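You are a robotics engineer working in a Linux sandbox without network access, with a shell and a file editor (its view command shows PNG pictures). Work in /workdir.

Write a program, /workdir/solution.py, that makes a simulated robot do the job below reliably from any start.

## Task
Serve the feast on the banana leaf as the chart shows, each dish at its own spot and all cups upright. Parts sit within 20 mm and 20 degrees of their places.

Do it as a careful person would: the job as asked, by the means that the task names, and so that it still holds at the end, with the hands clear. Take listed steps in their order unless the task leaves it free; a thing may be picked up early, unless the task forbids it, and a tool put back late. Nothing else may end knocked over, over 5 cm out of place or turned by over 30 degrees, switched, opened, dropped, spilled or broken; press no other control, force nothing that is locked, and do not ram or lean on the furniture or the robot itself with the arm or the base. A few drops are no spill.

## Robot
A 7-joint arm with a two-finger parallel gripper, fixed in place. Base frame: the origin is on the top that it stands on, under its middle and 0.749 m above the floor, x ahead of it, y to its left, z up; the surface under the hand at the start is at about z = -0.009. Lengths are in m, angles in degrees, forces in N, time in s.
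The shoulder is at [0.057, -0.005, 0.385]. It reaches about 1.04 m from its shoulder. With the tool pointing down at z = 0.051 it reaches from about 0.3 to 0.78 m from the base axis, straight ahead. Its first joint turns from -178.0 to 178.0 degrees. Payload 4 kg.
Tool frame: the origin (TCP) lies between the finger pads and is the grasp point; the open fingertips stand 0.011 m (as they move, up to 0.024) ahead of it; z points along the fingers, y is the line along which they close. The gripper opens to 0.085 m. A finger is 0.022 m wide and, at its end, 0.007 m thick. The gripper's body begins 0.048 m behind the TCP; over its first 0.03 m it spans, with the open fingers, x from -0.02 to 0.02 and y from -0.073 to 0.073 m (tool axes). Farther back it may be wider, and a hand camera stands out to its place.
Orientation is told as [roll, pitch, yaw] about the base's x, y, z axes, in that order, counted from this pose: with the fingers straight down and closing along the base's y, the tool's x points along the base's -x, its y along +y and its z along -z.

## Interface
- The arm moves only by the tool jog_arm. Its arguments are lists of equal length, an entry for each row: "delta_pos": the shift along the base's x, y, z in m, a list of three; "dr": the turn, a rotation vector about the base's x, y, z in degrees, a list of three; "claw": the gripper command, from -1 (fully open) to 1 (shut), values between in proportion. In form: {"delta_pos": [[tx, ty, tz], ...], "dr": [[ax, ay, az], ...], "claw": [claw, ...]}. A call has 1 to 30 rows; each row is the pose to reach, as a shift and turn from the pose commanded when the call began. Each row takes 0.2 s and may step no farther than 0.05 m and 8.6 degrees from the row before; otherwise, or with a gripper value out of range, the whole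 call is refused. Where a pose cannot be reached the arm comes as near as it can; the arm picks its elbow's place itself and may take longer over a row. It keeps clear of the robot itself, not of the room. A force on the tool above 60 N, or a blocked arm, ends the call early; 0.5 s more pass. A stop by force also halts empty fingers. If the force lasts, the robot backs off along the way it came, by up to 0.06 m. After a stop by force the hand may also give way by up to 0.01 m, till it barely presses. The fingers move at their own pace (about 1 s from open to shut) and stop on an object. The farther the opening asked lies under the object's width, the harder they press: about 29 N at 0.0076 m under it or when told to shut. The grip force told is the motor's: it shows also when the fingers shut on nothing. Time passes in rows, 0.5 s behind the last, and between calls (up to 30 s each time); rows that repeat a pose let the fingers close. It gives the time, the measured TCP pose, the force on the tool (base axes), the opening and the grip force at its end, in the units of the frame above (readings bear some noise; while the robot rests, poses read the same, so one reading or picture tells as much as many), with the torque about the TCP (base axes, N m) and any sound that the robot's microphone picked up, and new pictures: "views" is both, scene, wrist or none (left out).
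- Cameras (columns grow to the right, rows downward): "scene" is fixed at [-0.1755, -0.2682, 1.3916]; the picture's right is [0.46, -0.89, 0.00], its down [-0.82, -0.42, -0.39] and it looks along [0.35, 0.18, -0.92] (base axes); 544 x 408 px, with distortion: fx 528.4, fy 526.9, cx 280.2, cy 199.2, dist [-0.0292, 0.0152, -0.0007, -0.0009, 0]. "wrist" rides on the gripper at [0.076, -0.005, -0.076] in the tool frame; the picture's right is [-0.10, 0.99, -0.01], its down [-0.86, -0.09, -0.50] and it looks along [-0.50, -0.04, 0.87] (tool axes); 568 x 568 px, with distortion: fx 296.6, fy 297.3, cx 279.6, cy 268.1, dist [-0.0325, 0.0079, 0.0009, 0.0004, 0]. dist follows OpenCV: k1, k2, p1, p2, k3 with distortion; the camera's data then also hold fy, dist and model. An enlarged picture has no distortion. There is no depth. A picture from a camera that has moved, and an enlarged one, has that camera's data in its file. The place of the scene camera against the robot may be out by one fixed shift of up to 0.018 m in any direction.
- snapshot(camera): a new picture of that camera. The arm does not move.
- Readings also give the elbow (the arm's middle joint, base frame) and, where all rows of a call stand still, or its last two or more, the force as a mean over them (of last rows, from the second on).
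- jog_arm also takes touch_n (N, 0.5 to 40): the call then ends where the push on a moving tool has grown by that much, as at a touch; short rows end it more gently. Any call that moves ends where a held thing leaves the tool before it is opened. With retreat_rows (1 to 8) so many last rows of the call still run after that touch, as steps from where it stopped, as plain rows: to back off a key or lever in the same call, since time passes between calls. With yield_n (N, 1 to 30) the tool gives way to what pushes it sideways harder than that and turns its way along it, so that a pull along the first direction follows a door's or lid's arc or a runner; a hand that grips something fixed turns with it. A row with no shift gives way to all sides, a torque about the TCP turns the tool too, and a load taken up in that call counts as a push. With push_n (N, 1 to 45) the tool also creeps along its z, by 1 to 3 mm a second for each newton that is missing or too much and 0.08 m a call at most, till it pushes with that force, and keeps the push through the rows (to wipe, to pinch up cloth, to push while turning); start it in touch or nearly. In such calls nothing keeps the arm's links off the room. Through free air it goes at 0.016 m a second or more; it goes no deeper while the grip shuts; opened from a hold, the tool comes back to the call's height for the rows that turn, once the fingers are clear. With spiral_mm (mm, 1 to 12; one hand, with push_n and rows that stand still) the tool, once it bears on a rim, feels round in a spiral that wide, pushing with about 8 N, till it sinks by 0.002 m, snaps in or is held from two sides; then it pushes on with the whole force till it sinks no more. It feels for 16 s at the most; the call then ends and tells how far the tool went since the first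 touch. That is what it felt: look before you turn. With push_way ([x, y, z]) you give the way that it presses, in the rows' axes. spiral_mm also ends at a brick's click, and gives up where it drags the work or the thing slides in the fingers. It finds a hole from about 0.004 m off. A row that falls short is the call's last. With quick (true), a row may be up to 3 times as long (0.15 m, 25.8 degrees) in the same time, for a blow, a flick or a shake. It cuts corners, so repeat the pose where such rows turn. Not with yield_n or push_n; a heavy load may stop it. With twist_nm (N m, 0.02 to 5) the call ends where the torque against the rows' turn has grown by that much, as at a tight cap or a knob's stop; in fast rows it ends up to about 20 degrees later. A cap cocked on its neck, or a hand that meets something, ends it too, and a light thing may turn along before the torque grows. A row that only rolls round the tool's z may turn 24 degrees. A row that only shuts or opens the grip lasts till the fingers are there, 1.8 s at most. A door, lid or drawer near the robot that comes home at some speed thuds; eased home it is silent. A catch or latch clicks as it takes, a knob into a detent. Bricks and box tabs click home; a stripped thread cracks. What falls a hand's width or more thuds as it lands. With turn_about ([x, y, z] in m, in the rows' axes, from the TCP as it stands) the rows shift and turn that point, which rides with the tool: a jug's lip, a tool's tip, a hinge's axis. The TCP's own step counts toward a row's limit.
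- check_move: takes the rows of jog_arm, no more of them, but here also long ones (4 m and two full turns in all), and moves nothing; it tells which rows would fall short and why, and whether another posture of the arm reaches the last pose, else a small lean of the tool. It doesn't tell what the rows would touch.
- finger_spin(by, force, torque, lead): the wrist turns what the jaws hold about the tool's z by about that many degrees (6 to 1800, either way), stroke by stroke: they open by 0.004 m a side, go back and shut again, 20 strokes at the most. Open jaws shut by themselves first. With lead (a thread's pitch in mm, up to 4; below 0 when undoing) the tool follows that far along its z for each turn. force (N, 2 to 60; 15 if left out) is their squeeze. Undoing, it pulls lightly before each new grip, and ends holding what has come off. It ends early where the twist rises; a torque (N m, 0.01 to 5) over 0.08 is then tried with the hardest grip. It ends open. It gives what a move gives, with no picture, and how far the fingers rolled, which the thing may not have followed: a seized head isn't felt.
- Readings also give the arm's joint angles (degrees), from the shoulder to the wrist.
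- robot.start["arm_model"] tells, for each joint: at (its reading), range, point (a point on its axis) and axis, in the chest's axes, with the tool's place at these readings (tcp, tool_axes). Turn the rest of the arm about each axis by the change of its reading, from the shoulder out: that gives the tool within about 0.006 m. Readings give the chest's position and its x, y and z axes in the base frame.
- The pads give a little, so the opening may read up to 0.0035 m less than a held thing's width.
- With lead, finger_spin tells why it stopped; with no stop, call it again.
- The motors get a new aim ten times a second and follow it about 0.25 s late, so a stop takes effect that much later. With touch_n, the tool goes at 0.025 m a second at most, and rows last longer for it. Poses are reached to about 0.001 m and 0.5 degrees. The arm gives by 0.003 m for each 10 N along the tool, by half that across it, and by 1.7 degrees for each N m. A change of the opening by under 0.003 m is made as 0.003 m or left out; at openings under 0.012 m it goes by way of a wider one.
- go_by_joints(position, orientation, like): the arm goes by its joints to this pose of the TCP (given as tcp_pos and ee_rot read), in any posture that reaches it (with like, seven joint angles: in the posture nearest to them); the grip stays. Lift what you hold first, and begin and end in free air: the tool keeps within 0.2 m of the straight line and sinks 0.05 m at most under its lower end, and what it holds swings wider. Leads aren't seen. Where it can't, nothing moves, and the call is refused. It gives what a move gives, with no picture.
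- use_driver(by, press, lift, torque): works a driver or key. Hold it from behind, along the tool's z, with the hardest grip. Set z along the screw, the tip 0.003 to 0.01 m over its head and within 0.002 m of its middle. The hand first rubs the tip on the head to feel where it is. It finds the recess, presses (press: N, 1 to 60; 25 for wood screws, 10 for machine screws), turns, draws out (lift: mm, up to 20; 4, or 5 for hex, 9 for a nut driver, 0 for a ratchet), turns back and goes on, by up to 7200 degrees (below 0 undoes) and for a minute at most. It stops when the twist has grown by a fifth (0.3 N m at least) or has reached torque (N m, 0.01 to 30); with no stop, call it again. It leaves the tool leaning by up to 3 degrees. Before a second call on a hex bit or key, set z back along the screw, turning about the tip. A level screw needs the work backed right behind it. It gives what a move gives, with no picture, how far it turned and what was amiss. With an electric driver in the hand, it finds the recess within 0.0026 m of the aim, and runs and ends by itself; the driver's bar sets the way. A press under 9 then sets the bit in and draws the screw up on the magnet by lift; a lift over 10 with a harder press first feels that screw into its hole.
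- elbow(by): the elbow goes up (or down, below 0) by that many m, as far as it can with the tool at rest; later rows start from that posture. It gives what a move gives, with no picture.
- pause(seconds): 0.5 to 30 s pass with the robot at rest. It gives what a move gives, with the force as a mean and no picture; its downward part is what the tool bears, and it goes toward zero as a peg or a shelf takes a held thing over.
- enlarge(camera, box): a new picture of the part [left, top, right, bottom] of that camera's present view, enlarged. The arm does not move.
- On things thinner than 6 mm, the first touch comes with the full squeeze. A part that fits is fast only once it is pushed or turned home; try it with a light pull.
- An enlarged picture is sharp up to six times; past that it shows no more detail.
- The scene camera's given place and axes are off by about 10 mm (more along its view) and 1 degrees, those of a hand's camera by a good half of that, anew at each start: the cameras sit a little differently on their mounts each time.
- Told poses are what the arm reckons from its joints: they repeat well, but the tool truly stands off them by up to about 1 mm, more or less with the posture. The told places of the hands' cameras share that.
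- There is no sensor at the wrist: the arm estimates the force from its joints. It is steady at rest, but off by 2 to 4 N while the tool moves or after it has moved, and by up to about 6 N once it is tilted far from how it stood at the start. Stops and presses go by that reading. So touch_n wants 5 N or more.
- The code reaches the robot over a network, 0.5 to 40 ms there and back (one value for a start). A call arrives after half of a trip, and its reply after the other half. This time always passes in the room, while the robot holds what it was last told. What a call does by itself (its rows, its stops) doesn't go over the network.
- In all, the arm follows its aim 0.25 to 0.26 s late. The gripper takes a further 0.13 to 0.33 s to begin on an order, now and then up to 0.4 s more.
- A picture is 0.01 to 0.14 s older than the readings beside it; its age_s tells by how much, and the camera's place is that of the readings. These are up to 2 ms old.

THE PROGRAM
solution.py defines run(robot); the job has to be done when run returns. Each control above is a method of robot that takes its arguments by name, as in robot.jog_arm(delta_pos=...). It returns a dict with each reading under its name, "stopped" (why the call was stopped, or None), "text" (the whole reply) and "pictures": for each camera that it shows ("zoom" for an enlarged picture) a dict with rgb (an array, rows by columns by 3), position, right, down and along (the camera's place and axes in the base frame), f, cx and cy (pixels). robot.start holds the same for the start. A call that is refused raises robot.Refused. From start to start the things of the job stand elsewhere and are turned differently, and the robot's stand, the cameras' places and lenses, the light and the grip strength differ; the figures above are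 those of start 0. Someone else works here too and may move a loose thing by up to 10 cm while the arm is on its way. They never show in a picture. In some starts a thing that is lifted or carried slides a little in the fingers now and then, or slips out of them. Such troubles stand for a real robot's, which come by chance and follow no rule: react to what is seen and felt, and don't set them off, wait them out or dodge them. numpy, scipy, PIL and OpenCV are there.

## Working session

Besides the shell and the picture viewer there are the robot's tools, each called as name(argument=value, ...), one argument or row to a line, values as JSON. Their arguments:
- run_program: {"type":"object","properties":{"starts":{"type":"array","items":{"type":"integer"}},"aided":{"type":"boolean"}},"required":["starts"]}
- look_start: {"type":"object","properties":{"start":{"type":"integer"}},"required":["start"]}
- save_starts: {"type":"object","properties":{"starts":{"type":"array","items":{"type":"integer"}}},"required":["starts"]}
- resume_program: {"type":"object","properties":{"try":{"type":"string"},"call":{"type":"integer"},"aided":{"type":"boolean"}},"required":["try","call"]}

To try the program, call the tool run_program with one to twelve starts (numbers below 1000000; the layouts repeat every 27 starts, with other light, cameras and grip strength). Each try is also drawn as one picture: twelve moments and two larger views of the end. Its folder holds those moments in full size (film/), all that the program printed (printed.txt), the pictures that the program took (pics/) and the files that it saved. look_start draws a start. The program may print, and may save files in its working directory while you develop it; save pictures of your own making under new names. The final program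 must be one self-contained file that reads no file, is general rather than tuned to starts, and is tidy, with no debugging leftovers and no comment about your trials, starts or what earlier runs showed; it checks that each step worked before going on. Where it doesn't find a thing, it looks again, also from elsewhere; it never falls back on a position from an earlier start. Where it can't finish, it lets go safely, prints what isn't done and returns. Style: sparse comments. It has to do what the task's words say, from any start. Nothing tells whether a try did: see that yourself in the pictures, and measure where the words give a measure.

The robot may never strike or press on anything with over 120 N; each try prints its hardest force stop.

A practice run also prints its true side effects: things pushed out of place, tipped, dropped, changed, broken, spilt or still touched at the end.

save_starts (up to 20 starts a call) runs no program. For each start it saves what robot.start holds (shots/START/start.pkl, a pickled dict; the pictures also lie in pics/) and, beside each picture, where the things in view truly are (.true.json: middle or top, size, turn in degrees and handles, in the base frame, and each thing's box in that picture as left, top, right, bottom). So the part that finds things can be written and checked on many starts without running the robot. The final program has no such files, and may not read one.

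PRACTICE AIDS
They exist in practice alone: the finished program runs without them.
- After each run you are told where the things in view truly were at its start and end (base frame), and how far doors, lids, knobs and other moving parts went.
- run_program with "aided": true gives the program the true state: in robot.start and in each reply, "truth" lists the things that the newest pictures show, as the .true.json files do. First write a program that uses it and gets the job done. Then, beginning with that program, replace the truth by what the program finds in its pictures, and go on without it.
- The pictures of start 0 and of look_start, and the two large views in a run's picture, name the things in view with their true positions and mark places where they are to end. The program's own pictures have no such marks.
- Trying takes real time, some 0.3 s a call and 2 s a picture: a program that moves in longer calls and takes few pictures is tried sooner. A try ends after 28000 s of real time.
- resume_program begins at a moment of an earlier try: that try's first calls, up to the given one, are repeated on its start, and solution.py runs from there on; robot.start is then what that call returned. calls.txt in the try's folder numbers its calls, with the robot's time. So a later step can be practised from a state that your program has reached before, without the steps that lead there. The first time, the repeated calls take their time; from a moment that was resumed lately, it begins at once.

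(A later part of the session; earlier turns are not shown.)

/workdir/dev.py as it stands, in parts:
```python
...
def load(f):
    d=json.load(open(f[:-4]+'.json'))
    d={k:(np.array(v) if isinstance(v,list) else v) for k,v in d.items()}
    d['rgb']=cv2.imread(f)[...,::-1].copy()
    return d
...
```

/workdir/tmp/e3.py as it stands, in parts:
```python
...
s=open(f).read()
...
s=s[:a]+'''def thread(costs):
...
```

run_program(
  starts=[271,272,276,284,229,218,222,240,241,230],
  aided=true,
)

```text
start 271: the program ran to its end; ended at 1706 s after 1552 calls; force stops 0; side effects: sadya fritter broken; picture: runs/037_start271/film.png
truly, at the start (base frame, m): thoran cup middle [0.257, -0.3, 0.023], turned 129.0 degrees; curd relish cup middle [0.415, 0.243, 0.025], turned -131.0 degrees; beetroot relish cup middle [0.565, -0.195, 0.023], turned -19.0 degrees; avial cup middle [0.302, 0.307, 0.023], turned -33.0 degrees; fried bean cup middle [0.497, 0.426, 0.023], turned -77.0 degrees; pumpkin curry cup middle [0.465, -0.345, 0.023], turned 126.0 degrees; ginger pickle cup middle [0.256, 0.418, 0.02], turned 33.0 degrees; mango pickle cup middle [0.323, -0.147, 0.022], turned -59.0 degrees; lime pickle cup middle [0.365, -0.331, 0.02], turned 141.0 degrees; jaggery payasam tumbler middle [0.341, 0.39, 0.036], turned 65.0 degrees; red rice mound middle [0.206, 0.302, 0.026], turned -76.0 degrees; red rice mound middle [0.383, 0.136, 0.028], turned -15.0 degrees; small pappadam middle [0.248, -0.217, 0.018], turned -140.0 degrees; rice fritter middle [0.334, 0.235, 0.024], turned -35.0 degrees; jaggery banana chunk middle [0.452, 0.518, 0.006], turned 38.0 degrees; jaggery banana chunk middle [0.162, -0.286, 0.006], turned 127.0 degrees
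truly, at the end (base frame, m): thoran cup middle [0.257, -0.3, 0.023], turned 129.0 degrees; curd relish cup middle [0.416, 0.244, 0.025], turned -131.0 degrees; beetroot relish cup middle [0.565, -0.195, 0.023], turned -19.0 degrees; avial cup middle [0.302, 0.307, 0.023], turned -33.0 degrees; fried bean cup middle [0.497, 0.426, 0.023], turned -77.0 degrees; pumpkin curry cup middle [0.465, -0.345, 0.023], turned 126.0 degrees; ginger pickle cup middle [0.256, 0.418, 0.02], turned 33.0 degrees; mango pickle cup middle [0.323, -0.147, 0.022], turned -59.0 degrees; lime pickle cup middle [0.365, -0.331, 0.02], turned 141.0 degrees; jaggery payasam tumbler middle [0.341, 0.39, 0.036], turned 65.0 degrees; milk payasam tumbler middle [0.114, -0.163, 0.019], turned -87.0 degrees; red rice mound middle [0.204, 0.302, 0.026], turned -80.0 degrees; red rice mound middle [0.384, 0.136, 0.028], turned -15.0 degrees; small pappadam middle [0.25, -0.223, 0.018], turned -143.0 degrees; rice fritter middle [0.337, 0.235, 0.024], turned -30.0 degrees; jaggery banana chunk middle [0.452, 0.518, 0.006], turned 38.0 degrees

start 272: the program ran to its end; ended at 1661 s after 1548 calls; force stops 0; side effects: none; picture: runs/037_start272/film.png
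truly, at the start (base frame, m): thoran cup middle [0.521, -0.171, 0.017], turned 115.0 degrees; curd relish cup middle [0.303, 0.339, 0.019], turned -13.0 degrees; beetroot relish cup middle [0.522, 0.1, 0.019], turned -87.0 degrees; avial cup middle [0.054, 0.313, 0.017], turned -25.0 degrees; pumpkin curry cup middle [0.7, 0.038, 0.017], turned 59.0 degrees; ginger pickle cup middle [-0.056, 0.324, 0.015], turned 18.0 degrees; mango pickle cup middle [0.585, -0.072, 0.015], turned 110.0 degrees; lime pickle cup middle [-0.005, 0.36, 0.015], turned 61.0 degrees; jaggery payasam tumbler middle [0.182, 0.406, 0.03], turned 5.0 degrees; milk payasam tumbler middle [0.423, 0.065, 0.031], turned 156.0 degrees; red rice mound middle [0.169, 0.472, 0.021], turned 43.0 degrees; red rice mound middle [0.326, 0.209, 0.023], turned -132.0 degrees; small pappadam middle [0.141, 0.343, 0.012], turned -18.0 degrees; rice fritter middle [0.433, -0.033, 0.017], turned -165.0 degrees; jaggery banana chunk middle [0.112, 0.429, 0.012], turned -171.0 degrees; jaggery banana chunk middle [0.56, -0.244, 0.001], turned 53.0 degrees
truly, at the end (base frame, m): thoran cup middle [0.521, -0.171, 0.017], turned 115.0 degrees; curd relish cup middle [0.303, 0.339, 0.019], turned -13.0 degrees; beetroot relish cup middle [0.522, 0.1, 0.019], turned -87.0 degrees; avial cup middle [0.054, 0.313, 0.017], turned -25.0 degrees; fried bean cup middle [0.36, -0.154, 0.017], turned 161.0 degrees; pumpkin curry cup middle [0.7, 0.038, 0.017], turned 59.0 degrees; ginger pickle cup middle [-0.056, 0.324, 0.015], turned 18.0 degrees; mango pickle cup middle [0.585, -0.072, 0.015], turned 110.0 degrees; lime pickle cup middle [-0.005, 0.36, 0.015], turned 61.0 degrees; jaggery payasam tumbler middle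 [0.182, 0.406, 0.03], turned 5.0 degrees; milk payasam tumbler middle [0.423, 0.065, 0.031], turned 156.0 degrees; red rice mound middle [0.169, 0.472, 0.021], turned 45.0 degrees; red rice mound middle [0.327, 0.21, 0.023], turned -130.0 degrees; small pappadam middle [0.14, 0.343, 0.012], turned -14.0 degrees; rice fritter middle [0.435, -0.032, 0.017], turned -163.0 degrees; jaggery banana chunk middle [0.112, 0.429, 0.012], turned -171.0 degrees

start 276: the program ran to its end; ended at 1724 s after 1559 calls; force stops 0; side effects: none; picture: runs/037_start276/film.png
truly, at the start (base frame, m): thoran cup middle [0.425, 0.088, 0.02], turned 123.0 degrees; curd relish cup middle [0.614, 0.121, 0.019], turned -109.0 degrees; beetroot relish cup middle [0.254, -0.461, 0.019], turned -124.0 degrees; avial cup middle [0.57, 0.016, 0.019], turned -138.0 degrees; fried bean cup middle [0.072, -0.338, 0.019], turned 62.0 degrees; pumpkin curry cup middle [0.048, -0.175, 0.019], turned 118.0 degrees; ginger pickle cup middle [0.509, 0.114, 0.016], turned -69.0 degrees; mango pickle cup middle [0.155, -0.222, 0.018], turned -119.0 degrees; lime pickle cup middle [0.472, 0.263, 0.016], turned 123.0 degrees; jaggery payasam tumbler middle [0.619, 0.184, 0.031], turned -146.0 degrees; milk payasam tumbler middle [0.276, -0.306, 0.033], turned 57.0 degrees; red rice mound middle [0.344, -0.041, 0.024], turned -45.0 degrees; red rice mound middle [0.425, -0.076, 0.024], turned -22.0 degrees; small pappadam middle [0.076, -0.466, 0.013], turned -129.0 degrees; rice fritter middle [0.173, -0.395, 0.018], turned 110.0 degrees; jaggery banana chunk middle [0.681, 0.121, 0.013], turned 81.0 degrees
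truly, at the end (base frame, m): thoran cup middle [0.425, 0.089, 0.02], turned 123.0 degrees; curd relish cup middle [0.614, 0.121, 0.019], turned -109.0 degrees; beetroot relish cup middle [0.254, -0.461, 0.019], turned -124.0 degrees; avial cup middle [0.57, 0.016, 0.019], turned -138.0 degrees; fried bean cup middle [0.072, -0.338, 0.019], turned 62.0 degrees; pumpkin curry cup middle [0.048, -0.175, 0.019], turned 118.0 degrees; ginger pickle cup middle [0.509, 0.114, 0.016], turned -69.0 degrees; mango pickle cup middle [0.154, -0.222, 0.018], turned -119.0 degrees; lime pickle cup middle [0.472, 0.263, 0.016], turned 123.0 degrees; jaggery payasam tumbler middle [0.619, 0.184, 0.031], turned -146.0 degrees; milk payasam tumbler middle [0.276, -0.306, 0.033], turned 57.0 degrees; red rice mound middle [0.347, -0.042, 0.024], turned -45.0 degrees; red rice mound middle [0.424, -0.077, 0.024], turned -17.0 degrees; small pappadam middle [0.075, -0.467, 0.013], turned -135.0 degrees; rice fritter middle [0.173, -0.394, 0.018], turned 111.0 degrees; jaggery banana chunk middle [0.681, 0.121, 0.013], turned 81.0 degrees

start 284: the program ran to its end; ended at 1864 s after 1733 calls; force stops 0; side effects: sadya banana broken; picture: runs/037_start284/film.png
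truly, at the start (base frame, m): thoran cup middle [0.022, 0.52, 0.019], turned -5.0 degrees; curd relish cup middle [0.423, -0.046, 0.019], turned 11.0 degrees; beetroot relish cup middle [0.004, 0.406, 0.019], turned -15.0 degrees; avial cup middle [0.224, 0.009, 0.019], turned 82.0 degrees; fried bean cup middle [-0.013, 0.587, 0.019], turned 59.0 degrees; pumpkin curry cup middle [0.549, 0.151, 0.019], turned -25.0 degrees; ginger pickle cup middle [-0.085, 0.464, 0.015], turned 110.0 degrees; mango pickle cup middle [-0.204, 0.392, 0.015], turned -3.0 degrees; lime pickle cup middle [0.366, 0.0, 0.015], turned -25.0 degrees; jaggery payasam tumbler middle [0.094, 0.569, 0.032], turned -2.0 degrees; milk payasam tumbler middle [0.464, -0.111, 0.032], turned 13.0 degrees; red rice mound middle [-0.077, 0.366, 0.022], turned 126.0 degrees; red rice mound middle [0.202, 0.341, 0.024], turned -120.0 degrees; small pappadam middle [0.334, 0.181, 0.015], turned 1.0 degrees; rice fritter middle [0.507, 0.042, 0.017], turned 139.0 degrees; jaggery banana chunk middle [-0.154, 0.34, 0.012], turned -119.0 degrees
truly, at the end (base frame, m): thoran cup middle [0.022, 0.52, 0.019], turned -5.0 degrees; curd relish cup middle [0.423, -0.046, 0.019], turned 11.0 degrees; beetroot relish cup middle [0.004, 0.406, 0.019], turned -15.0 degrees; avial cup middle [0.224, 0.009, 0.019], turned 82.0 degrees; fried bean cup middle [-0.013, 0.587, 0.019], turned 59.0 degrees; pumpkin curry cup middle [0.549, 0.151, 0.019], turned -25.0 degrees; ginger pickle cup middle [-0.085, 0.464, 0.015], turned 110.0 degrees; mango pickle cup middle [-0.204, 0.392, 0.015], turned -3.0 degrees; lime pickle cup middle [0.366, 0.0, 0.015], turned -25.0 degrees; jaggery payasam tumbler middle [0.094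, 0.569, 0.032], turned -2.0 degrees; milk payasam tumbler middle [0.464, -0.111, 0.032], turned 13.0 degrees; red rice mound middle [-0.078, 0.367, 0.022], turned 122.0 degrees; red rice mound middle [0.199, 0.339, 0.024], turned -120.0 degrees; small pappadam middle [0.334, 0.185, 0.015], turned 0.0 degrees; rice fritter middle [0.511, 0.042, 0.017], turned 136.0 degrees; jaggery banana chunk middle [-0.154, 0.34, 0.012], turned -119.0 degrees

start 229: the program ran to its end; ended at 1596 s after 1461 calls; force stops 0; side effects: none; picture: runs/037_start229/film.png
truly, at the start (base frame, m): thoran cup middle [0.285, 0.352, 0.018], turned 27.0 degrees; curd relish cup middle [0.216, 0.194, 0.018], turned -137.0 degrees; beetroot relish cup middle [0.274, 0.128, 0.018], turned 172.0 degrees; avial cup middle [0.772, -0.059, 0.018], turned 63.0 degrees; fried bean cup middle [0.586, -0.36, 0.006], turned -31.0 degrees; pumpkin curry cup middle [0.328, 0.215, 0.018], turned -165.0 degrees; ginger pickle cup middle [0.806, -0.185, 0.015], turned -16.0 degrees; mango pickle cup middle [0.157, 0.094, 0.015], turned -140.0 degrees; lime pickle cup middle [0.635, -0.208, 0.015], turned 7.0 degrees; jaggery payasam tumbler middle [0.239, 0.255, 0.031], turned -169.0 degrees; milk payasam tumbler middle [0.856, -0.099, 0.031], turned -3.0 degrees; red rice mound middle [0.388, 0.074, 0.023], turned -3.0 degrees; red rice mound middle [0.736, -0.229, 0.021], turned -28.0 degrees; small pappadam middle [0.883, -0.235, 0.004], turned -30.0 degrees; rice fritter middle [0.416, 0.2, 0.018], turned -119.0 degrees; jaggery banana chunk middle [0.31, 0.297, 0.011], turned -12.0 degrees
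truly, at the end (base frame, m): thoran cup middle [0.285, 0.352, 0.018], turned 27.0 degrees; curd relish cup middle [0.216, 0.194, 0.018], turned -137.0 degrees; beetroot relish cup middle [0.274, 0.128, 0.018], turned 172.0 degrees; avial cup middle [0.772, -0.059, 0.018], turned 63.0 degrees; fried bean cup middle [0.586, -0.36, 0.006], turned -31.0 degrees; pumpkin curry cup middle [0.328, 0.215, 0.018], turned -165.0 degrees; ginger pickle cup middle [0.806, -0.185, 0.015], turned -16.0 degrees; mango pickle cup middle [0.157, 0.094, 0.015], turned -140.0 degrees; lime pickle cup middle [0.635, -0.208, 0.015], turned 7.0 degrees; jaggery payasam tumbler middle [0.239, 0.255, 0.031], turned -169.0 degrees; milk payasam tumbler middle [0.856, -0.099, 0.031], turned -3.0 degrees; red rice mound middle [0.39, 0.074, 0.023], turned 0.0 degrees; red rice mound middle [0.739, -0.229, 0.021], turned -24.0 degrees; small pappadam middle [0.887, -0.238, 0.001], turned -25.0 degrees; rice fritter middle [0.418, 0.204, 0.017], turned -114.0 degrees; jaggery banana chunk middle [0.31, 0.297, 0.011], turned -12.0 degrees

start 218: the program ran to its end; ended at 1771 s after 1615 calls; force stops 0; side effects: none; picture: runs/037_start218/film.png
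truly, at the start (base frame, m): thoran cup middle [0.521, -0.171, 0.017], turned 115.0 degrees; curd relish cup middle [0.303, 0.339, 0.019], turned -13.0 degrees; beetroot relish cup middle [0.522, 0.1, 0.019], turned -87.0 degrees; avial cup middle [0.054, 0.313, 0.017], turned -25.0 degrees; pumpkin curry cup middle [0.7, 0.038, 0.017], turned 59.0 degrees; ginger pickle cup middle [-0.056, 0.324, 0.015], turned 18.0 degrees; mango pickle cup middle [0.585, -0.072, 0.015], turned 110.0 degrees; lime pickle cup middle [-0.005, 0.36, 0.015], turned 61.0 degrees; jaggery payasam tumbler middle [0.182, 0.406, 0.03], turned 5.0 degrees; milk payasam tumbler middle [0.423, 0.065, 0.031], turned 156.0 degrees; red rice mound middle [0.169, 0.472, 0.021], turned 43.0 degrees; red rice mound middle [0.326, 0.209, 0.023], turned -132.0 degrees; small pappadam middle [0.141, 0.343, 0.012], turned -18.0 degrees; rice fritter middle [0.433, -0.033, 0.017], turned -165.0 degrees; jaggery banana chunk middle [0.112, 0.429, 0.012], turned -171.0 degrees; small banana middle [0.536, 0.001, 0.016], turned -142.0 degrees
truly, at the end (base frame, m): thoran cup middle [0.521, -0.171, 0.017], turned 115.0 degrees; curd relish cup middle [0.303, 0.339, 0.019], turned -13.0 degrees; beetroot relish cup middle [0.522, 0.1, 0.019], turned -87.0 degrees; avial cup middle [0.054, 0.313, 0.017], turned -25.0 degrees; fried bean cup middle [0.36, -0.154, 0.017], turned 161.0 degrees; pumpkin curry cup middle [0.7, 0.038, 0.017], turned 59.0 degrees; ginger pickle cup middle [-0.056, 0.324, 0.015], turned 18.0 degrees; mango pickle cup middle [0.585, -0.072, 0.015], turned 110.0 degrees; lime pickle cup middle [-0.005, 0.36, 0.015], turned 61.0 degrees; jaggery payasam tumbler middle [0.182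, 0.406, 0.03], turned 5.0 degrees; milk payasam tumbler middle [0.423, 0.065, 0.031], turned 156.0 degrees; red rice mound middle [0.167, 0.478, 0.021], turned 40.0 degrees; red rice mound middle [0.331, 0.212, 0.023], turned -135.0 degrees; small pappadam middle [0.144, 0.346, 0.012], turned -15.0 degrees; rice fritter middle [0.435, -0.033, 0.017], turned -152.0 degrees; jaggery banana chunk middle [0.112, 0.429, 0.012], turned -171.0 degrees

start 222: the program ran to its end; ended at 1876 s after 1723 calls; force stops 0; side effects: none; picture: runs/037_start222/film.png
truly, at the start (base frame, m): thoran cup middle [0.425, 0.088, 0.02], turned 123.0 degrees; curd relish cup middle [0.614, 0.121, 0.019], turned -109.0 degrees; beetroot relish cup middle [0.254, -0.461, 0.019], turned -124.0 degrees; avial cup middle [0.57, 0.016, 0.019], turned -138.0 degrees; fried bean cup middle [0.072, -0.338, 0.019], turned 62.0 degrees; pumpkin curry cup middle [0.048, -0.175, 0.019], turned 118.0 degrees; ginger pickle cup middle [0.509, 0.114, 0.016], turned -69.0 degrees; mango pickle cup middle [0.155, -0.222, 0.018], turned -119.0 degrees; lime pickle cup middle [0.472, 0.263, 0.016], turned 123.0 degrees; jaggery payasam tumbler middle [0.619, 0.184, 0.031], turned -146.0 degrees; milk payasam tumbler middle [0.276, -0.306, 0.033], turned 57.0 degrees; red rice mound middle [0.344, -0.041, 0.024], turned -45.0 degrees; red rice mound middle [0.425, -0.076, 0.024], turned -22.0 degrees; small pappadam middle [0.076, -0.466, 0.013], turned -129.0 degrees; rice fritter middle [0.173, -0.395, 0.018], turned 110.0 degrees; jaggery banana chunk middle [0.681, 0.121, 0.013], turned 81.0 degrees
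truly, at the end (base frame, m): thoran cup middle [0.425, 0.089, 0.02], turned 124.0 degrees; curd relish cup middle [0.614, 0.121, 0.019], turned -109.0 degrees; beetroot relish cup middle [0.254, -0.461, 0.019], turned -124.0 degrees; avial cup middle [0.57, 0.016, 0.019], turned -138.0 degrees; fried bean cup middle [0.072, -0.338, 0.019], turned 62.0 degrees; pumpkin curry cup middle [0.048, -0.175, 0.019], turned 118.0 degrees; ginger pickle cup middle [0.509, 0.114, 0.016], turned -69.0 degrees; mango pickle cup middle [0.155, -0.222, 0.018], turned -119.0 degrees; lime pickle cup middle [0.472, 0.263, 0.016], turned 123.0 degrees; jaggery payasam tumbler middle [0.619, 0.184, 0.031], turned -146.0 degrees; milk payasam tumbler middle [0.276, -0.306, 0.033], turned 57.0 degrees; red rice mound middle [0.347, -0.045, 0.024], turned -44.0 degrees; red rice mound middle [0.428, -0.076, 0.024], turned -18.0 degrees; small pappadam middle [0.075, -0.466, 0.013], turned -135.0 degrees; rice fritter middle [0.171, -0.397, 0.018], turned 120.0 degrees; jaggery banana chunk middle [0.681, 0.121, 0.013], turned 81.0 degrees

start 240: the program ran to its end; ended at 2061 s after 1819 calls; force stops 0; side effects: none; picture: runs/037_start240/film.png
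truly, at the start (base frame, m): thoran cup middle [0.446, 0.41, 0.017], turned 151.0 degrees; curd relish cup middle [0.266, -0.231, 0.017], turned 147.0 degrees; beetroot relish cup middle [0.437, 0.514, 0.017], turned -172.0 degrees; avial cup middle [0.302, 0.361, 0.017], turned -35.0 degrees; fried bean cup middle [0.52, -0.125, 0.017], turned 32.0 degrees; pumpkin curry cup middle [0.208, -0.144, 0.017], turned 19.0 degrees; ginger pickle cup middle [0.183, 0.44, 0.014], turned 35.0 degrees; mango pickle cup middle [0.312, -0.095, 0.016], turned -41.0 degrees; lime pickle cup middle [0.459, -0.203, 0.014], turned -134.0 degrees; jaggery payasam tumbler middle [0.062, 0.501, 0.013], turned 95.0 degrees; milk payasam tumbler middle [0.442, -0.317, 0.03], turned 139.0 degrees; red rice mound middle [0.355, 0.164, 0.022], turned -26.0 degrees; red rice mound middle [0.412, 0.583, 0.015], turned 82.0 degrees; small pappadam middle [0.377, -0.351, 0.004], turned -117.0 degrees; rice fritter middle [0.368, 0.48, 0.016], turned 118.0 degrees; jaggery banana chunk middle [0.34, 0.306, 0.013], turned -174.0 degrees
truly, at the end (base frame, m): thoran cup middle [0.446, 0.41, 0.017], turned 151.0 degrees; curd relish cup middle [0.266, -0.231, 0.017], turned 147.0 degrees; beetroot relish cup middle [0.437, 0.514, 0.017], turned -172.0 degrees; avial cup middle [0.302, 0.361, 0.017], turned -35.0 degrees; fried bean cup middle [0.52, -0.125, 0.017], turned 32.0 degrees; pumpkin curry cup middle [0.208, -0.144, 0.017], turned 19.0 degrees; ginger pickle cup middle [0.183, 0.44, 0.014], turned 35.0 degrees; mango pickle cup middle [0.311, -0.094, 0.016], turned -41.0 degrees; lime pickle cup middle [0.459, -0.203, 0.014], turned -134.0 degrees; jaggery payasam tumbler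 middle [0.062, 0.501, 0.013], turned 95.0 degrees; milk payasam tumbler middle [0.442, -0.317, 0.03], turned 139.0 degrees; red rice mound middle [0.354, 0.166, 0.022], turned -30.0 degrees; red rice mound middle [0.409, 0.591, 0.009], turned 88.0 degrees; small pappadam middle [0.365, -0.368, 0.0], turned -104.0 degrees; rice fritter middle [0.368, 0.484, 0.016], turned 105.0 degrees; jaggery banana chunk middle [0.34, 0.308, 0.013], turned -174.0 degrees

start 241: the program ran to its end; ended at 1619 s after 1493 calls; force stops 0; side effects: none; picture: runs/037_start241/film.png
truly, at the start (base frame, m): curd relish cup middle [0.276, 0.214, 0.023], turned 142.0 degrees; beetroot relish cup middle [0.447, 0.336, 0.023], turned -57.0 degrees; avial cup middle [0.498, -0.275, 0.023], turned -107.0 degrees; fried bean cup middle [0.167, 0.232, 0.023], turned -87.0 degrees; pumpkin curry cup middle [0.387, 0.235, 0.023], turned -107.0 degrees; ginger pickle cup middle [0.305, -0.357, 0.02], turned -93.0 degrees; mango pickle cup middle [0.362, 0.3, 0.02], turned 10.0 degrees; lime pickle cup middle [0.487, -0.418, 0.02], turned 75.0 degrees; jaggery payasam tumbler middle [0.39, 0.102, 0.038], turned -64.0 degrees; milk payasam tumbler middle [0.446, -0.456, 0.036], turned 105.0 degrees; red rice mound middle [0.242, 0.323, 0.026], turned 57.0 degrees; red rice mound middle [0.324, -0.454, 0.026], turned 91.0 degrees; small pappadam middle [0.298, -0.122, 0.019], turned 72.0 degrees; rice fritter middle [0.169, 0.326, 0.022], turned -102.0 degrees; jaggery banana chunk middle [0.078, 0.283, 0.006], turned 11.0 degrees; small banana middle [0.405, -0.257, 0.022], turned -73.0 degrees
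truly, at the end (base frame, m): thoran cup middle [0.202, -0.361, 0.023], turned 132.0 degrees; curd relish cup middle [0.276, 0.214, 0.023], turned 142.0 degrees; beetroot relish cup middle [0.447, 0.336, 0.023], turned -57.0 degrees; avial cup middle [0.498, -0.275, 0.023], turned -107.0 degrees; fried bean cup middle [0.167, 0.232, 0.023], turned -87.0 degrees; pumpkin curry cup middle [0.387, 0.235, 0.023], turned -107.0 degrees; ginger pickle cup middle [0.305, -0.357, 0.02], turned -93.0 degrees; mango pickle cup middle [0.362, 0.3, 0.02], turned 10.0 degrees; lime pickle cup middle [0.487, -0.418, 0.02], turned 75.0 degrees; jaggery payasam tumbler middle [0.39, 0.102, 0.038], turned -64.0 degrees; milk payasam tumbler middle [0.446, -0.456, 0.036], turned 105.0 degrees; red rice mound middle [0.24, 0.323, 0.026], turned 54.0 degrees; red rice mound middle [0.324, -0.452, 0.026], turned 95.0 degrees; small pappadam middle [0.298, -0.12, 0.019], turned 71.0 degrees; rice fritter middle [0.168, 0.326, 0.022], turned -98.0 degrees; jaggery banana chunk middle [0.078, 0.283, 0.006], turned 11.0 degrees

start 230: the program ran to its end; ended at 1658 s after 1523 calls; force stops 0; side effects: none; picture: runs/037_start230/film.png
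truly, at the start (base frame, m): thoran cup middle [0.022, 0.52, 0.019], turned -5.0 degrees; curd relish cup middle [0.423, -0.046, 0.019], turned 11.0 degrees; beetroot relish cup middle [0.004, 0.406, 0.019], turned -15.0 degrees; avial cup middle [0.224, 0.009, 0.019], turned 82.0 degrees; fried bean cup middle [-0.013, 0.587, 0.019], turned 59.0 degrees; pumpkin curry cup middle [0.549, 0.151, 0.019], turned -25.0 degrees; ginger pickle cup middle [-0.085, 0.464, 0.015], turned 110.0 degrees; mango pickle cup middle [-0.204, 0.392, 0.015], turned -3.0 degrees; lime pickle cup middle [0.366, 0.0, 0.015], turned -25.0 degrees; jaggery payasam tumbler middle [0.094, 0.569, 0.032], turned -2.0 degrees; milk payasam tumbler middle [0.464, -0.111, 0.032], turned 13.0 degrees; red rice mound middle [-0.077, 0.366, 0.022], turned 126.0 degrees; red rice mound middle [0.202, 0.341, 0.024], turned -120.0 degrees; small pappadam middle [0.334, 0.181, 0.015], turned 1.0 degrees; rice fritter middle [0.507, 0.042, 0.017], turned 139.0 degrees; jaggery banana chunk middle [-0.154, 0.34, 0.012], turned -119.0 degrees
truly, at the end (base frame, m): thoran cup middle [0.022, 0.52, 0.019], turned -5.0 degrees; curd relish cup middle [0.423, -0.046, 0.019], turned 11.0 degrees; beetroot relish cup middle [0.004, 0.406, 0.019], turned -15.0 degrees; avial cup middle [0.224, 0.009, 0.019], turned 82.0 degrees; fried bean cup middle [-0.013, 0.587, 0.019], turned 59.0 degrees; pumpkin curry cup middle [0.549, 0.151, 0.019], turned -25.0 degrees; ginger pickle cup middle [-0.085, 0.464, 0.015], turned 110.0 degrees; mango pickle cup middle [-0.204, 0.392, 0.015], turned -3.0 degrees; lime pickle cup middle [0.366, 0.0, 0.015], turned -25.0 degrees; jaggery payasam tumbler middle [0.094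, 0.569, 0.032], turned -2.0 degrees; milk payasam tumbler middle [0.464, -0.111, 0.032], turned 13.0 degrees; red rice mound middle [-0.075, 0.368, 0.022], turned 129.0 degrees; red rice mound middle [0.204, 0.343, 0.024], turned -120.0 degrees; small pappadam middle [0.335, 0.182, 0.015], turned 1.0 degrees; rice fritter middle [0.508, 0.044, 0.017], turned 141.0 degrees; jaggery banana chunk middle [-0.154, 0.34, 0.012], turned -119.0 degrees
```

```bash
cd /workdir; cd tmp && cat > a37.py <<'E'
import pickle,glob,numpy as np
from collections import defaultdict
N={11:'rice',12:'rice',13:'papp',14:'frit',17:'bana'};G=defaultdict(list)
for d in sorted(glob.glob('/workdir/runs/037_*')):
    for n,S,A,B,(h,tilt),s1,s2 in pickle.load(open(d+'/x.pkl','rb')):
        T=S[0][3]; fm=max(max(s[2]) for s in S+[A,B]); under=min(min(s[1])-s[0] for s in S+[A,B])
        if under<-0.7 or fm>5: print('SPIKE',d[-3:],N[n],T,' | '.join('%.1f:%s f%s'%(s[0],np.round(s[1],1),np.round(s[2],1)) for s in S[-3:]+[A]))
        lifted=h[2]>30 if N[n]!='bana' else np.mean(B[2])>0.3
        G[N[n],T].append((len(S),S[-1][1][-1],np.mean(S[-1][2]),np.mean(A[2]),np.mean(B[2]),lifted,bool(s1 or s2),S[-1][1][-1]-S[-1][0]))
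pc=lambda x:np.percentile(x,[0,10,50,90,100]).round(1)
for k in sorted(G):
    M=np.array(G[k],float)
    print(k,len(M),'notlifted',int((M[:,5]==0).sum()),'faintheld',int(((M[:,5]==1)&(M[:,3]<0.35)).sum()),'stops',int(M[:,6].sum()),'steps',pc(M[:,0]),'w',pc(M[:,1]),'F',pc(M[:,2]),'res',pc(M[:,7]))
E
python3 a37.py
```

```text
SPIKE 222 frit 0.45 0.4:[0.5 0.5] f[0.1 0. ] | -0.4:[-1.1 -1.1] f[0.1 0. ] | -2.0:[-1.9 -1.9 -1.9] f[0.8 0.3 0.9] | -2.0:[-1.9 -1.9 -1.9] f[1.1 0.2 0.2]
SPIKE 222 frit 0.45 -2.0:[-1.9 -1.9] f[0.2 0.2] | -2.8:[-3. -3. -3.] f[0.5 0.1 0.1] | -3.9:[-3.8 -3.8 -3.8] f[0.7 0.6 0.4] | -3.9:[-3.8 -3.8] f[0.1 0. ]
SPIKE 222 frit 0.45 -2.8:[-2.6 -3. ] f[0.1 0. ] | -3.9:[-3.8 -3.8 -3.8] f[0.6 0.3 0. ] | -4.7:[-4.6 -4.6 -4.6] f[0.5 0.9 0. ] | -4.7:[-4.6 -4.6 -4.6] f[0.5 0.5 0.5]
SPIKE 230 frit 0.7 -1.3:[-1.2 -1.2 -1.2] f[0.4 0.4 0.3] | -2.1:[-1.8 -1.8 -1.8] f[0.7 0.6 0.8] | -2.7:[-3.5 -3.5 -3.5] f[2.8 2.2 1.9] | -2.7:[-3.5 -3.5 -3.5] f[1.4 2.3 2. ]
SPIKE 230 frit 1.0 -2.1:[-1.8 -1.8 -1.8] f[0.7 0.6 1. ] | -2.7:[-2.2 -2.2 -2.2] f[1.  0.6 0.9] | -3.1:[-3.9 -3.9 -3.9] f[2.6 2.9 2.8] | -3.1:[-3.9 -3.9 -3.9] f[2.4 2.4 2.7]
SPIKE 271 frit 0.45 -1.4:[-1.3 -1.3 -1.3] f[0.3 0.1 0.5] | -2.2:[-2.1 -2.1 -2.1] f[0.1 0.8 0.2] | -3.0:[-3.7 -3.7 -3.7] f[1.4 1.8 1.5] | -3.0:[-3.7 -3.7 -3.7] f[1.1 1.5 1.5]
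SPIKE 271 frit 1.0 -2.6:[-2.5 -2.5 -2.5] f[0.1 0.4 0.5] | -3.4:[-3.3 -3.3 -3.3] f[0.9 0.4 1.1] | -4.2:[-5.3 -5.3 -5.3] f[2.3 1.4 2.1] | -4.2:[-5.3 -5.3 -5.3] f[2.2 2.4 1.9]
SPIKE 271 frit 1.0 -2.6:[-2.5 -2.5 -2.5] f[0.6 0.5 0.5] | -3.4:[-3.3 -3.3 -3.3] f[0.7 0.8 0.8] | -4.2:[-4.9 -4.9 -4.9] f[1.5 2.  1.6] | -4.2:[-4.9 -4.9 -5.3] f[1.9 1.7 1.7]
SPIKE 271 frit 1.0 -2.6:[-2.1 -2.1 -2.1] f[0.5 0.1 0.7] | -3.0:[-2.1 -2.1 -2.1] f[0.3 0.5 0.5] | -3.4:[-6.9 -1.3 -2.9] f[22.2  0.9  0.1] | -3.4:[-2.9 -2.9] f[0.1 0.1]
SPIKE 272 frit 1.0 -0.9:[-0.8 -0.8 -0.8] f[0.1 0.4 0. ] | -1.7:[-1.6 -1.6 -1.6] f[1.3 0.9 0.6] | -2.5:[-3.6 -3.6 -3.6] f[2.1 1.8 1.7] | -2.5:[-3.6 -3.6 -3.6] f[2.2 2.1 2.2]
SPIKE 272 frit 1.0 -0.9:[-0.8 -0.8 -0.8] f[0.8 0.1 0.6] | -1.7:[-1.6 -1.6 -1.6] f[0.7 0.2 0.8] | -2.5:[-3.6 -3.6 -3.6] f[2.3 2.2 1.7] | -2.5:[-3.6 -3.6 -3.6] f[1.9 1.9 1.9]
SPIKE 284 frit 0.45 -0.8:[-0.7 -0.7] f[0.1 0.1] | -1.6:[-1.5 -1.5 -1.5] f[0.5 0.2 0. ] | -2.4:[-3.9 -3.9 -3.9] f[2.  1.6 1.3] | -2.4:[-3.9 -3.9 -3.9] f[1.6 1.4 1.1]
SPIKE 284 frit 0.7 -2.5:[-1.5 -1.5 -1.5] f[0.7 0.5 0.5] | -2.9:[-2.9 -2.3 -2.9] f[0.5 0.9 0.7] | -3.8:[-4.7 -4.7 -4.7] f[1.4 2.1 1.9] | -3.8:[-4.7 -4.7 -4.7] f[1.4 2.1 1.8]
SPIKE 284 frit 1.0 -1.6:[-1.5 -1.5 -1.5] f[0.5 0.4 0.6] | -2.4:[-2.3 -2.3 -2.3] f[0.2 0.6 0.5] | -3.2:[-4.5 -4.7 -4.7] f[3.9 1.8 1.2] | -3.2:[-4.7 -4.7 -4.7] f[2.1 1.4 1.8]
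SPIKE 284 bana 1.0 -3.6:[-3.8 -3.8] f[0.1 0. ] | -4.7:[-4.6 -4.6] f[0.1 0. ] | -5.5:[-5.9 -5.9] f[0.  0.1] | -5.5:[-5.9 -5.9] f[0.1 0.2]
('bana', 0.45) 60 notlifted 4 faintheld 1 stops 0 steps [2. 3. 3. 4. 4.] w [-1.3 -1.1 -0.8 -0.4 -0.1] F [0.5 0.6 1.  2.3 3.2] res [-0.3  0.1  0.2  0.5  0.7]
('bana', 0.7) 30 notlifted 0 faintheld 0 stops 0 steps [2. 3. 3. 4. 4.] w [-1.4 -1.2 -0.8 -0.4 -0.4] F [0.8 0.9 1.3 2.5 3.6] res [-0.1  0.1  0.4  0.5  0.7]
('bana', 1.0) 30 notlifted 1 faintheld 0 stops 0 steps [3. 3. 4. 4. 8.] w [-5.9 -1.3 -0.9 -0.4 -0.4] F [0.  1.1 1.6 3.2 4.5] res [-0.4  0.1  0.5  0.7  0.9]
('frit', 0.45) 60 notlifted 1 faintheld 17 stops 0 steps [2. 3. 4. 5. 8.] w [-4.6 -3.  -1.6 -0.9 -0.5] F [0.5 0.5 0.7 1.  1.6] res [-1.5  0.   0.1  0.3  0.9]
('frit', 0.7) 30 notlifted 0 faintheld 1 stops 0 steps [3.  4.  5.  7.1 8. ] w [-6.2 -4.3 -2.4 -1.6 -0.7] F [0.6 0.7 0.9 1.4 2.3] res [-0.9 -0.3  0.1  0.5  0.9]
('frit', 1.0) 30 notlifted 1 faintheld 0 stops 0 steps [4. 5. 6. 8. 8.] w [-5.8 -5.  -3.3 -2.1 -1.6] F [0.7 1.1 1.5 2.3 7.7] res [-1.5 -1.1  0.1  0.4  0.6]
('papp', 0.45) 60 notlifted 6 faintheld 4 stops 0 steps [2.  3.  5.  7.1 8. ] w [-5.5 -3.3 -1.7 -0.5 -0.1] F [0.  0.5 0.8 1.7 3.1] res [-0.3  0.   0.1  0.5  0.9]
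('papp', 0.7) 30 notlifted 5 faintheld 0 stops 0 steps [3. 4. 5. 8. 8.] w [-5.9 -3.3 -2.1 -0.8 -0.5] F [0.1 0.7 1.1 2.  3. ] res [-0.1  0.   0.5  0.6  0.9]
('papp', 1.0) 30 notlifted 3 faintheld 0 stops 0 steps [3.  3.9 5.  8.  8. ] w [-5.9 -3.6 -2.6 -0.9 -0.5] F [0.  1.1 1.5 2.3 3.4] res [-0.3  0.1  0.5  0.9  1. ]
('rice', 0.45) 120 notlifted 16 faintheld 4 stops 0 steps [2. 3. 5. 6. 8.] w [-4.3 -2.8 -2.  -0.6 -0.2] F [0.5 0.6 1.  1.6 2.9] res [-0.4  0.   0.1  0.5  0.9]
('rice', 0.7) 60 notlifted 10 faintheld 0 stops 1 steps [3.  3.9 5.  6.  8. ] w [-4.8 -3.1 -2.3 -0.9 -0.5] F [0.1 0.8 1.1 1.8 2.1] res [-0.3  0.   0.2  0.5  0.6]
('rice', 1.0) 60 notlifted 6 faintheld 0 stops 0 steps [3. 4. 5. 7. 8.] w [-4.3 -3.5 -2.6 -1.2 -0.5] F [0.6 1.1 1.4 2.1 3.1] res [-0.1  0.   0.1  0.5  0.9]
```

```bash
cd /workdir/tmp && cat > a37b.py <<'E'
import pickle,glob,numpy as np
N={11:'rice',12:'rice',13:'papp',14:'frit',17:'bana'}
R=pickle.load(open('/workdir/runs/037_start284/x.pkl','rb'))
for n,S,A,B,(h,tilt),s1,s2 in R:
    if n==17: print(' | '.join('%.1f:%.1f f%.1f'%(s[0],s[1][-1],np.mean(s[2])) for s in S[-4:]+[A,B]),h.round(0),s1,s2)
for d in sorted(glob.glob('/workdir/runs/037_*')):
    R=pickle.load(open(d+'/x.pkl','rb'))
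    for m in (11,12,13,17):
        L=[(k%12,S[-1][1][-1],np.mean(S[-1][2]),np.mean(A[2]),np.mean(B[2]),h[2],tilt) for k,(n,S,A,B,(h,tilt),s1,s2) in enumerate(R) if n==m and not (h[2]>30 if n!=17 else np.mean(B[2])>0.3)]
        if L: print(d[-3:],N[m],m,' | '.join('k%d w%.1f F%.1f %.1f %.1f h%.0f t%.0f'%l for l in L))
E
python3 a37b.py
```

```text
1.3:1.4 f0.0 | 0.5:0.6 f0.1 | -0.3:-0.3 f0.1 | -1.2:-1.1 f1.3 | -1.2:-1.1 f1.9 | -1.2:-1.1 f1.5 [81.  3.  2.] None None
1.0:0.6 f0.0 | -0.3:-0.3 f0.1 | -1.2:-1.1 f1.0 | -1.2:-1.1 f1.0 | -1.2:-1.1 f0.9 [81.  3.  2.] None None
1.1:1.1 f0.1 | 0.2:-0.3 f0.1 | -1.2:-1.1 f1.0 | -1.2:-1.1 f0.7 | -1.2:-1.1 f0.6 [81.  3.  2.] None None
1.0:1.1 f0.1 | 0.2:0.3 f0.0 | -0.6:-0.5 f0.6 | -0.6:-0.5 f0.4 | -0.6:-0.5 f0.5 [81.  3.  2.] None None
1.4:1.1 f0.2 | 0.2:0.3 f0.1 | -0.6:-0.5 f0.8 | -0.6:-0.5 f0.6 | -0.6:-0.5 f0.5 [81.  3.  2.] None None
0.5:0.3 f0.1 | -0.6:-0.5 f0.3 | -1.4:-1.3 f1.8 | -1.4:-1.3 f1.4 | -1.4:-1.3 f1.5 [81.  3.  2.] None None
0.9:0.6 f0.1 | -0.3:-0.5 f0.0 | -1.4:-1.1 f1.1 | -1.4:-1.1 f1.4 | -1.4:-1.1 f1.1 [81.  3.  2.] None None
0.7:0.6 f0.1 | -0.3:-0.3 f0.1 | -1.2:-1.1 f0.8 | -1.2:-1.1 f0.8 | -1.2:-1.1 f0.8 [81.  3.  2.] None None
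1.3:1.1 f0.1 | 0.2:-0.3 f0.1 | -1.2:-1.1 f0.9 | -1.2:-1.1 f0.4 | -1.2:-1.1 f0.8 [81.  3.  2.] None None
-2.8:-2.7 f0.1 | -3.6:-3.8 f0.1 | -4.7:-4.6 f0.1 | -5.5:-5.9 f0.1 | -5.5:-5.9 f0.2 | -5.5:-5.9 f0.1 [81.  3.  2.] None None
0.6:0.6 f0.0 | -0.3:-0.3 f0.1 | -1.2:-1.1 f0.5 | -2.0:-1.9 f1.6 | -2.0:-1.9 f1.5 | -2.0:-1.9 f1.4 [81.  3.  2.] None None
1.0:1.1 f0.0 | 0.2:0.3 f0.1 | -0.6:-1.1 f0.1 | -2.0:-1.3 f1.4 | -2.0:-1.3 f1.3 | -2.0:-1.3 f1.4 [81.  3.  2.] None None
218 rice 11 k6 w-2.7 F0.9 0.7 0.0 h0 t0 | k8 w-2.7 F1.1 0.1 0.1 h0 t0
218 rice 12 k1 w-2.7 F1.2 1.0 0.1 h0 t0 | k4 w-2.7 F0.5 0.5 0.1 h0 t0 | k6 w-2.7 F0.7 0.0 0.1 h0 t0 | k11 w-2.7 F1.0 0.9 0.1 h0 t0
218 bana 17 k2 w-0.7 F0.5 0.7 0.2 h-1 t0
222 rice 12 k4 w-0.3 F0.6 0.5 0.1 h1 t0 | k5 w-0.3 F0.5 0.0 0.2 h1 t0
229 rice 11 k2 w-1.8 F1.1 0.1 0.1 h0 t0 | k6 w-2.3 F0.9 0.1 0.0 h0 t0 | k7 w-2.3 F1.0 0.1 0.1 h0 t0
229 rice 12 k5 w-0.5 F0.6 0.1 0.2 h0 t0
229 papp 13 k6 w-1.3 F1.1 0.1 0.1 h-2 t0 | k7 w-2.2 F3.0 0.1 0.1 h-2 t0
229 bana 17 k4 w-0.4 F0.7 0.8 0.2 h-2 t0
230 rice 11 k1 w-2.5 F1.2 0.1 0.0 h1 t0 | k4 w-0.2 F0.5 0.1 0.1 h1 t0 | k9 w-2.1 F1.2 0.0 0.1 h1 t0
230 rice 12 k11 w-1.6 F1.1 0.8 0.2 h1 t0
230 bana 17 k5 w-0.2 F0.5 0.1 0.0 h3 t0
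240 rice 11 k6 w-2.3 F0.8 0.1 0.1 h-0 t0 | k7 w-2.3 F1.1 0.1 0.1 h-0 t0
240 rice 12 k1 w-2.1 F0.6 0.1 0.1 h-1 t13 | k2 w-2.1 F0.8 0.6 0.1 h-6 t0 | k3 w-4.3 F1.0 0.0 0.1 h-6 t0 | k4 w-4.3 F1.2 1.1 0.1 h-6 t0 | k6 w-3.6 F0.1 0.2 0.1 h-6 t0 | k8 w-4.8 F1.5 0.0 0.1 h-6 t0 | k10 w-4.3 F1.4 0.8 0.1 h-6 t0 | k11 w-4.3 F0.6 0.2 0.1 h-6 t0
240 papp 13 k0 w-5.2 F0.1 0.0 0.1 h-4 t0 | k1 w-5.2 F0.1 0.1 0.1 h-4 t0 | k2 w-5.5 F0.9 0.1 0.1 h-4 t0 | k3 w-5.5 F0.7 0.2 0.1 h-4 t0 | k4 w-5.5 F0.3 0.0 0.0 h-4 t0 | k5 w-4.7 F0.2 0.0 0.0 h-4 t0 | k6 w-4.2 F0.1 0.1 0.1 h-4 t0 | k7 w-5.2 F0.1 0.1 0.0 h-4 t0 | k8 w-5.9 F0.7 0.1 0.2 h-4 t0 | k9 w-5.9 F0.5 0.0 0.1 h-4 t0 | k10 w-5.9 F1.5 0.1 0.1 h-4 t0 | k11 w-5.2 F0.0 0.1 0.1 h-4 t0
241 rice 11 k2 w-0.6 F0.7 0.1 0.1 h0 t0 | k6 w-1.5 F2.1 0.1 0.1 h0 t0
241 rice 12 k1 w-0.6 F0.5 0.1 0.1 h0 t0 | k2 w-0.6 F0.5 0.0 0.1 h0 t0
276 rice 11 k11 w-1.6 F1.0 0.1 0.1 h1 t0
276 bana 17 k0 w-0.1 F0.5 0.1 0.1 h2 t0
284 rice 11 k1 w-2.3 F0.6 0.1 0.0 h-0 t0
284 bana 17 k9 w-5.9 F0.1 0.2 0.1 h2 t0
```

```bash
cd /workdir/tmp && cat > a37c.py <<'E'
import pickle,glob,numpy as np
N={11:'rice',12:'rice',13:'papp',14:'frit',17:'bana'}
def show(run,m,ks):
    R=[r for r in pickle.load(open('/workdir/runs/037_start%d/x.pkl'%run,'rb')) if r[0]==m]
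    for k in ks:
        n,S,A,B,(h,tilt),s1,s2=R[k]
        print(run,N[m],k,' | '.join('%.1f:%.1f f%s'%(s[0],s[1][-1],','.join('%.1f'%f for f in s[2])) for s in S+[A,B]),'h%.0f'%h[2])
show(284,17,[9])
show(218,11,range(4,12)); show(229,11,range(0,10));show(241,11,range(4,10))
E
python3 a37c.py
```

```text
284 bana 9 0.6:1.1 f0.1,0.0 | 0.2:-0.3 f0.0,0.1 | -1.2:-1.1 f0.4,0.4,0.8 | -2.0:-1.9 f0.0,0.2 | -2.8:-2.7 f0.1,0.1 | -3.6:-3.8 f0.1,0.0 | -4.7:-4.6 f0.1,0.0 | -5.5:-5.9 f0.0,0.1 | -5.5:-5.9 f0.1,0.2 | -5.5:-5.9 f0.1,0.0 h2
218 rice 4 0.8:0.5 f0.0,0.0 | -0.4:-0.3 f0.0,0.1 | -1.2:-0.7 f0.1,0.1 | -1.6:-1.5 f0.1,0.0 | -2.4:-2.3 f1.0,1.4,0.6 | -2.4:-2.3 f0.9,0.9,0.6 | -2.4:-2.3 f0.5,0.4,0.2 h40
218 rice 5 1.1:0.9 f0.0,0.0 | 0.0:-0.3 f0.0,0.0 | -1.2:-1.1 f0.1,0.1 | -2.0:-2.3 f0.0,0.1 | -3.2:-2.7 f0.7,1.4,0.4 | -3.2:-2.7 f1.4,0.5,0.4 | -3.2:-2.7 f1.0,0.5,0.9 h40
218 rice 6 1.0:0.9 f0.2,0.1 | 0.0:0.1 f0.2,0.0 | -0.8:-1.1 f0.1,0.1 | -2.0:-1.9 f0.0,0.1 | -2.8:-2.7 f1.2,0.8,0.7 | -2.8:-2.7 f0.5,0.5,1.2 | -2.8:-3.2 f0.0,0.0 h0
218 rice 7 1.4:1.3 f0.1,0.0 | 0.4:0.5 f0.1,0.1 | -0.4:-0.7 f0.0,0.0 | -1.6:-1.5 f0.0,0.0 | -2.4:-2.7 f0.0,0.4,0.4 | -3.6:-3.2 f1.1,1.8,1.3 | -3.6:-3.2 f0.8,1.0,1.2 | -3.6:-3.2 f1.3,1.1,1.0 h39
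218 rice 8 1.3:1.7 f0.0,0.1 | 0.8:0.9 f0.2,0.1 | 0.0:-0.3 f0.0,0.0 | -1.2:-1.1 f0.0,0.1 | -2.0:-2.3 f0.0,0.0 | -3.2:-2.7 f0.9,1.2,1.2 | -3.2:-3.2 f0.1,0.0 | -3.2:-3.2 f0.1,0.1 h0
218 rice 9 0.6:1.3 f0.1,0.0 | 0.2:0.1 f0.0,0.1 | -0.8:-0.7 f0.1,0.0 | -1.6:-1.9 f0.1,0.1 | -2.8:-2.3 f0.9,1.2,0.9 | -3.2:-3.2 f0.9,1.1,0.3 | -4.1:-3.5 f1.4,1.5,1.5 | -4.1:-3.5 f1.6,1.3,1.7 | -4.1:-3.5 f1.5,1.6,1.1 h40
218 rice 10 0.9:1.3 f0.0,0.0 | 0.4:0.5 f0.1,0.0 | -0.4:-0.7 f0.1,0.1 | -1.6:-1.5 f0.0,0.1 | -2.4:-2.3 f0.3,0.3,0.7 | -3.2:-3.2 f0.9,0.7,1.1 | -4.1:-3.5 f1.8,2.0,1.3 | -4.1:-3.5 f2.0,1.2,1.8 | -4.1:-3.5 f1.4,1.9,1.1 h39
218 rice 11 0.9:1.3 f0.1,0.1 | 0.4:0.5 f0.1,0.1 | -0.4:-0.7 f0.1,0.1 | -1.6:-1.5 f0.0,0.2 | -2.4:-2.3 f0.0,0.0 | -3.2:-3.2 f0.8,1.1,1.2 | -3.2:-3.2 f1.1,1.1,1.2 | -3.2:-3.2 f0.8,0.7,0.6 h40
229 rice 0 1.2:1.7 f0.1,0.0 | 0.8:0.6 f0.1,0.1 | -0.3:-0.3 f0.1,0.2 | -1.2:-1.4 f0.0,0.1 | -2.3:-2.3 f1.1,1.9,0.9 | -2.3:-2.3 f1.1,1.4,0.7 | -2.3:-2.3 f0.7,0.7,0.9 h41
229 rice 1 0.9:1.0 f0.1,0.1 | 0.1:-0.3 f0.1,0.0 | -1.2:-0.9 f0.1,0.1 | -1.8:-0.9 f0.1,0.0 | -2.2:-1.8 f1.1,1.2,0.9 | -2.2:-1.8 f1.3,0.5,0.9 | -2.2:-1.8 f0.8,1.0,1.3 h40
229 rice 2 1.1:1.0 f0.1,0.1 | 0.1:-0.3 f0.0,0.0 | -1.2:-0.9 f0.1,0.1 | -1.8:-1.8 f0.8,1.6,1.0 | -1.8:-1.8 f0.1,0.0 | -1.8:-1.8 f0.1,0.0 h0
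229 rice 3 0.8:1.0 f0.1,0.0 | 0.1:0.2 f0.1,0.1 | -0.7:-0.9 f0.0,0.0 | -1.8:-1.8 f1.2,1.5,0.7 | -1.8:-1.8 f1.3,0.6,1.4 | -1.8:-1.8 f1.3,0.8,0.9 h41
229 rice 4 0.7:1.5 f0.1,0.0 | 0.3:0.2 f0.1,0.0 | -0.7:-0.5 f0.0,0.1 | -1.4:-0.5 f0.1,0.0 | -1.8:-1.8 f0.1,0.1 | -2.7:-2.7 f1.1,1.1,1.1 | -2.7:-2.7 f1.1,0.9,0.8 | -2.7:-2.7 f0.6,1.0,1.8 h41
229 rice 5 1.5:1.5 f0.1,0.1 | 0.6:0.2 f0.2,0.1 | -0.7:-0.5 f0.0,0.0 | -1.4:-1.8 f0.2,0.1 | -2.7:-2.7 f1.0,0.7,0.7 | -2.7:-2.7 f0.4,0.3,1.1 | -2.7:-2.7 f1.2,1.3,0.3 h40
229 rice 6 0.5:0.6 f0.1,0.2 | -0.3:-0.5 f0.2,0.1 | -1.4:-1.4 f0.0,0.0 | -2.3:-2.3 f0.9,0.9,0.9 | -2.3:-2.7 f0.0,0.1 | -2.3:-2.7 f0.0,0.0 h0
229 rice 7 1.3:1.7 f0.1,0.1 | 0.8:0.6 f0.1,0.0 | -0.3:-0.3 f0.0,0.0 | -1.2:-1.4 f0.1,0.1 | -2.3:-2.3 f0.7,1.1,1.1 | -2.3:-2.3 f0.0,0.2 | -2.3:-2.3 f0.1,0.0 h0
229 rice 8 0.8:0.6 f0.1,0.1 | -0.3:-0.3 f0.0,0.0 | -1.2:-1.4 f0.0,0.0 | -2.3:-2.3 f0.2,0.4,0.2 | -3.2:-2.9 f1.5,1.3,1.7 | -3.2:-2.9 f0.8,0.7,1.4 | -3.2:-2.9 f0.5,1.0,0.8 h40
229 rice 9 1.0:1.0 f0.1,0.0 | 0.1:-0.3 f0.2,0.0 | -1.2:-0.9 f0.2,0.0 | -1.8:-2.3 f0.0,0.1 | -3.2:-2.9 f1.1,1.2,0.8 | -3.2:-2.9 f0.8,0.6,1.0 | -3.2:-2.9 f0.8,1.0,0.7 h40
241 rice 4 1.3:1.4 f0.0,0.0 | 0.5:0.5 f0.0,0.1 | -0.4:-0.6 f0.1,0.1 | -1.5:-1.2 f0.9,1.2,0.9 | -1.5:-1.2 f0.7,0.8,1.1 | -1.5:-1.2 f1.2,0.7,0.7 h40
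241 rice 5 1.1:1.7 f0.1,0.0 | 0.7:0.8 f0.1,0.1 | -0.1:-0.3 f0.1,0.1 | -1.2:-1.2 f0.3,1.4,0.6 | -1.2:-1.2 f0.7,0.1,0.2 | -1.2:-1.2 f0.9,0.2,0.0 h41
241 rice 6 1.5:1.7 f0.0,0.1 | 0.8:0.8 f0.1,0.1 | -0.1:-0.3 f0.1,0.0 | -1.2:-1.2 f0.5,0.2,0.7 | -2.1:-1.5 f2.2,2.1,2.0 | -2.1:-1.9 f0.1,0.0 | -2.1:-1.9 f0.1,0.0 h0
241 rice 7 0.6:0.5 f0.0,0.0 | -0.4:-0.3 f0.0,0.0 | -1.2:-1.2 f0.5,1.3,0.4 | -1.2:-1.2 f0.6,0.5,0.9 | -1.2:-1.2 f0.9,0.6,0.4 h40
241 rice 8 1.5:1.7 f0.0,0.0 | 0.8:0.8 f0.2,0.1 | -0.1:-0.3 f0.1,0.1 | -1.2:-1.2 f0.3,0.6,0.6 | -2.1:-1.5 f1.9,2.3,1.8 | -2.1:-1.9 f1.9,1.5,1.3 | -2.1:-1.9 f1.3,1.0,1.5 h39
241 rice 9 1.3:1.4 f0.0,0.1 | 0.5:0.1 f0.0,0.1 | -0.8:-0.6 f0.1,0.0 | -1.5:-0.6 f0.1,0.1 | -1.9:-1.5 f1.9,1.8,1.4 | -1.9:-1.5 f1.0,1.0,1.4 | -1.9:-1.5 f0.9,0.6,0.6 h40
```

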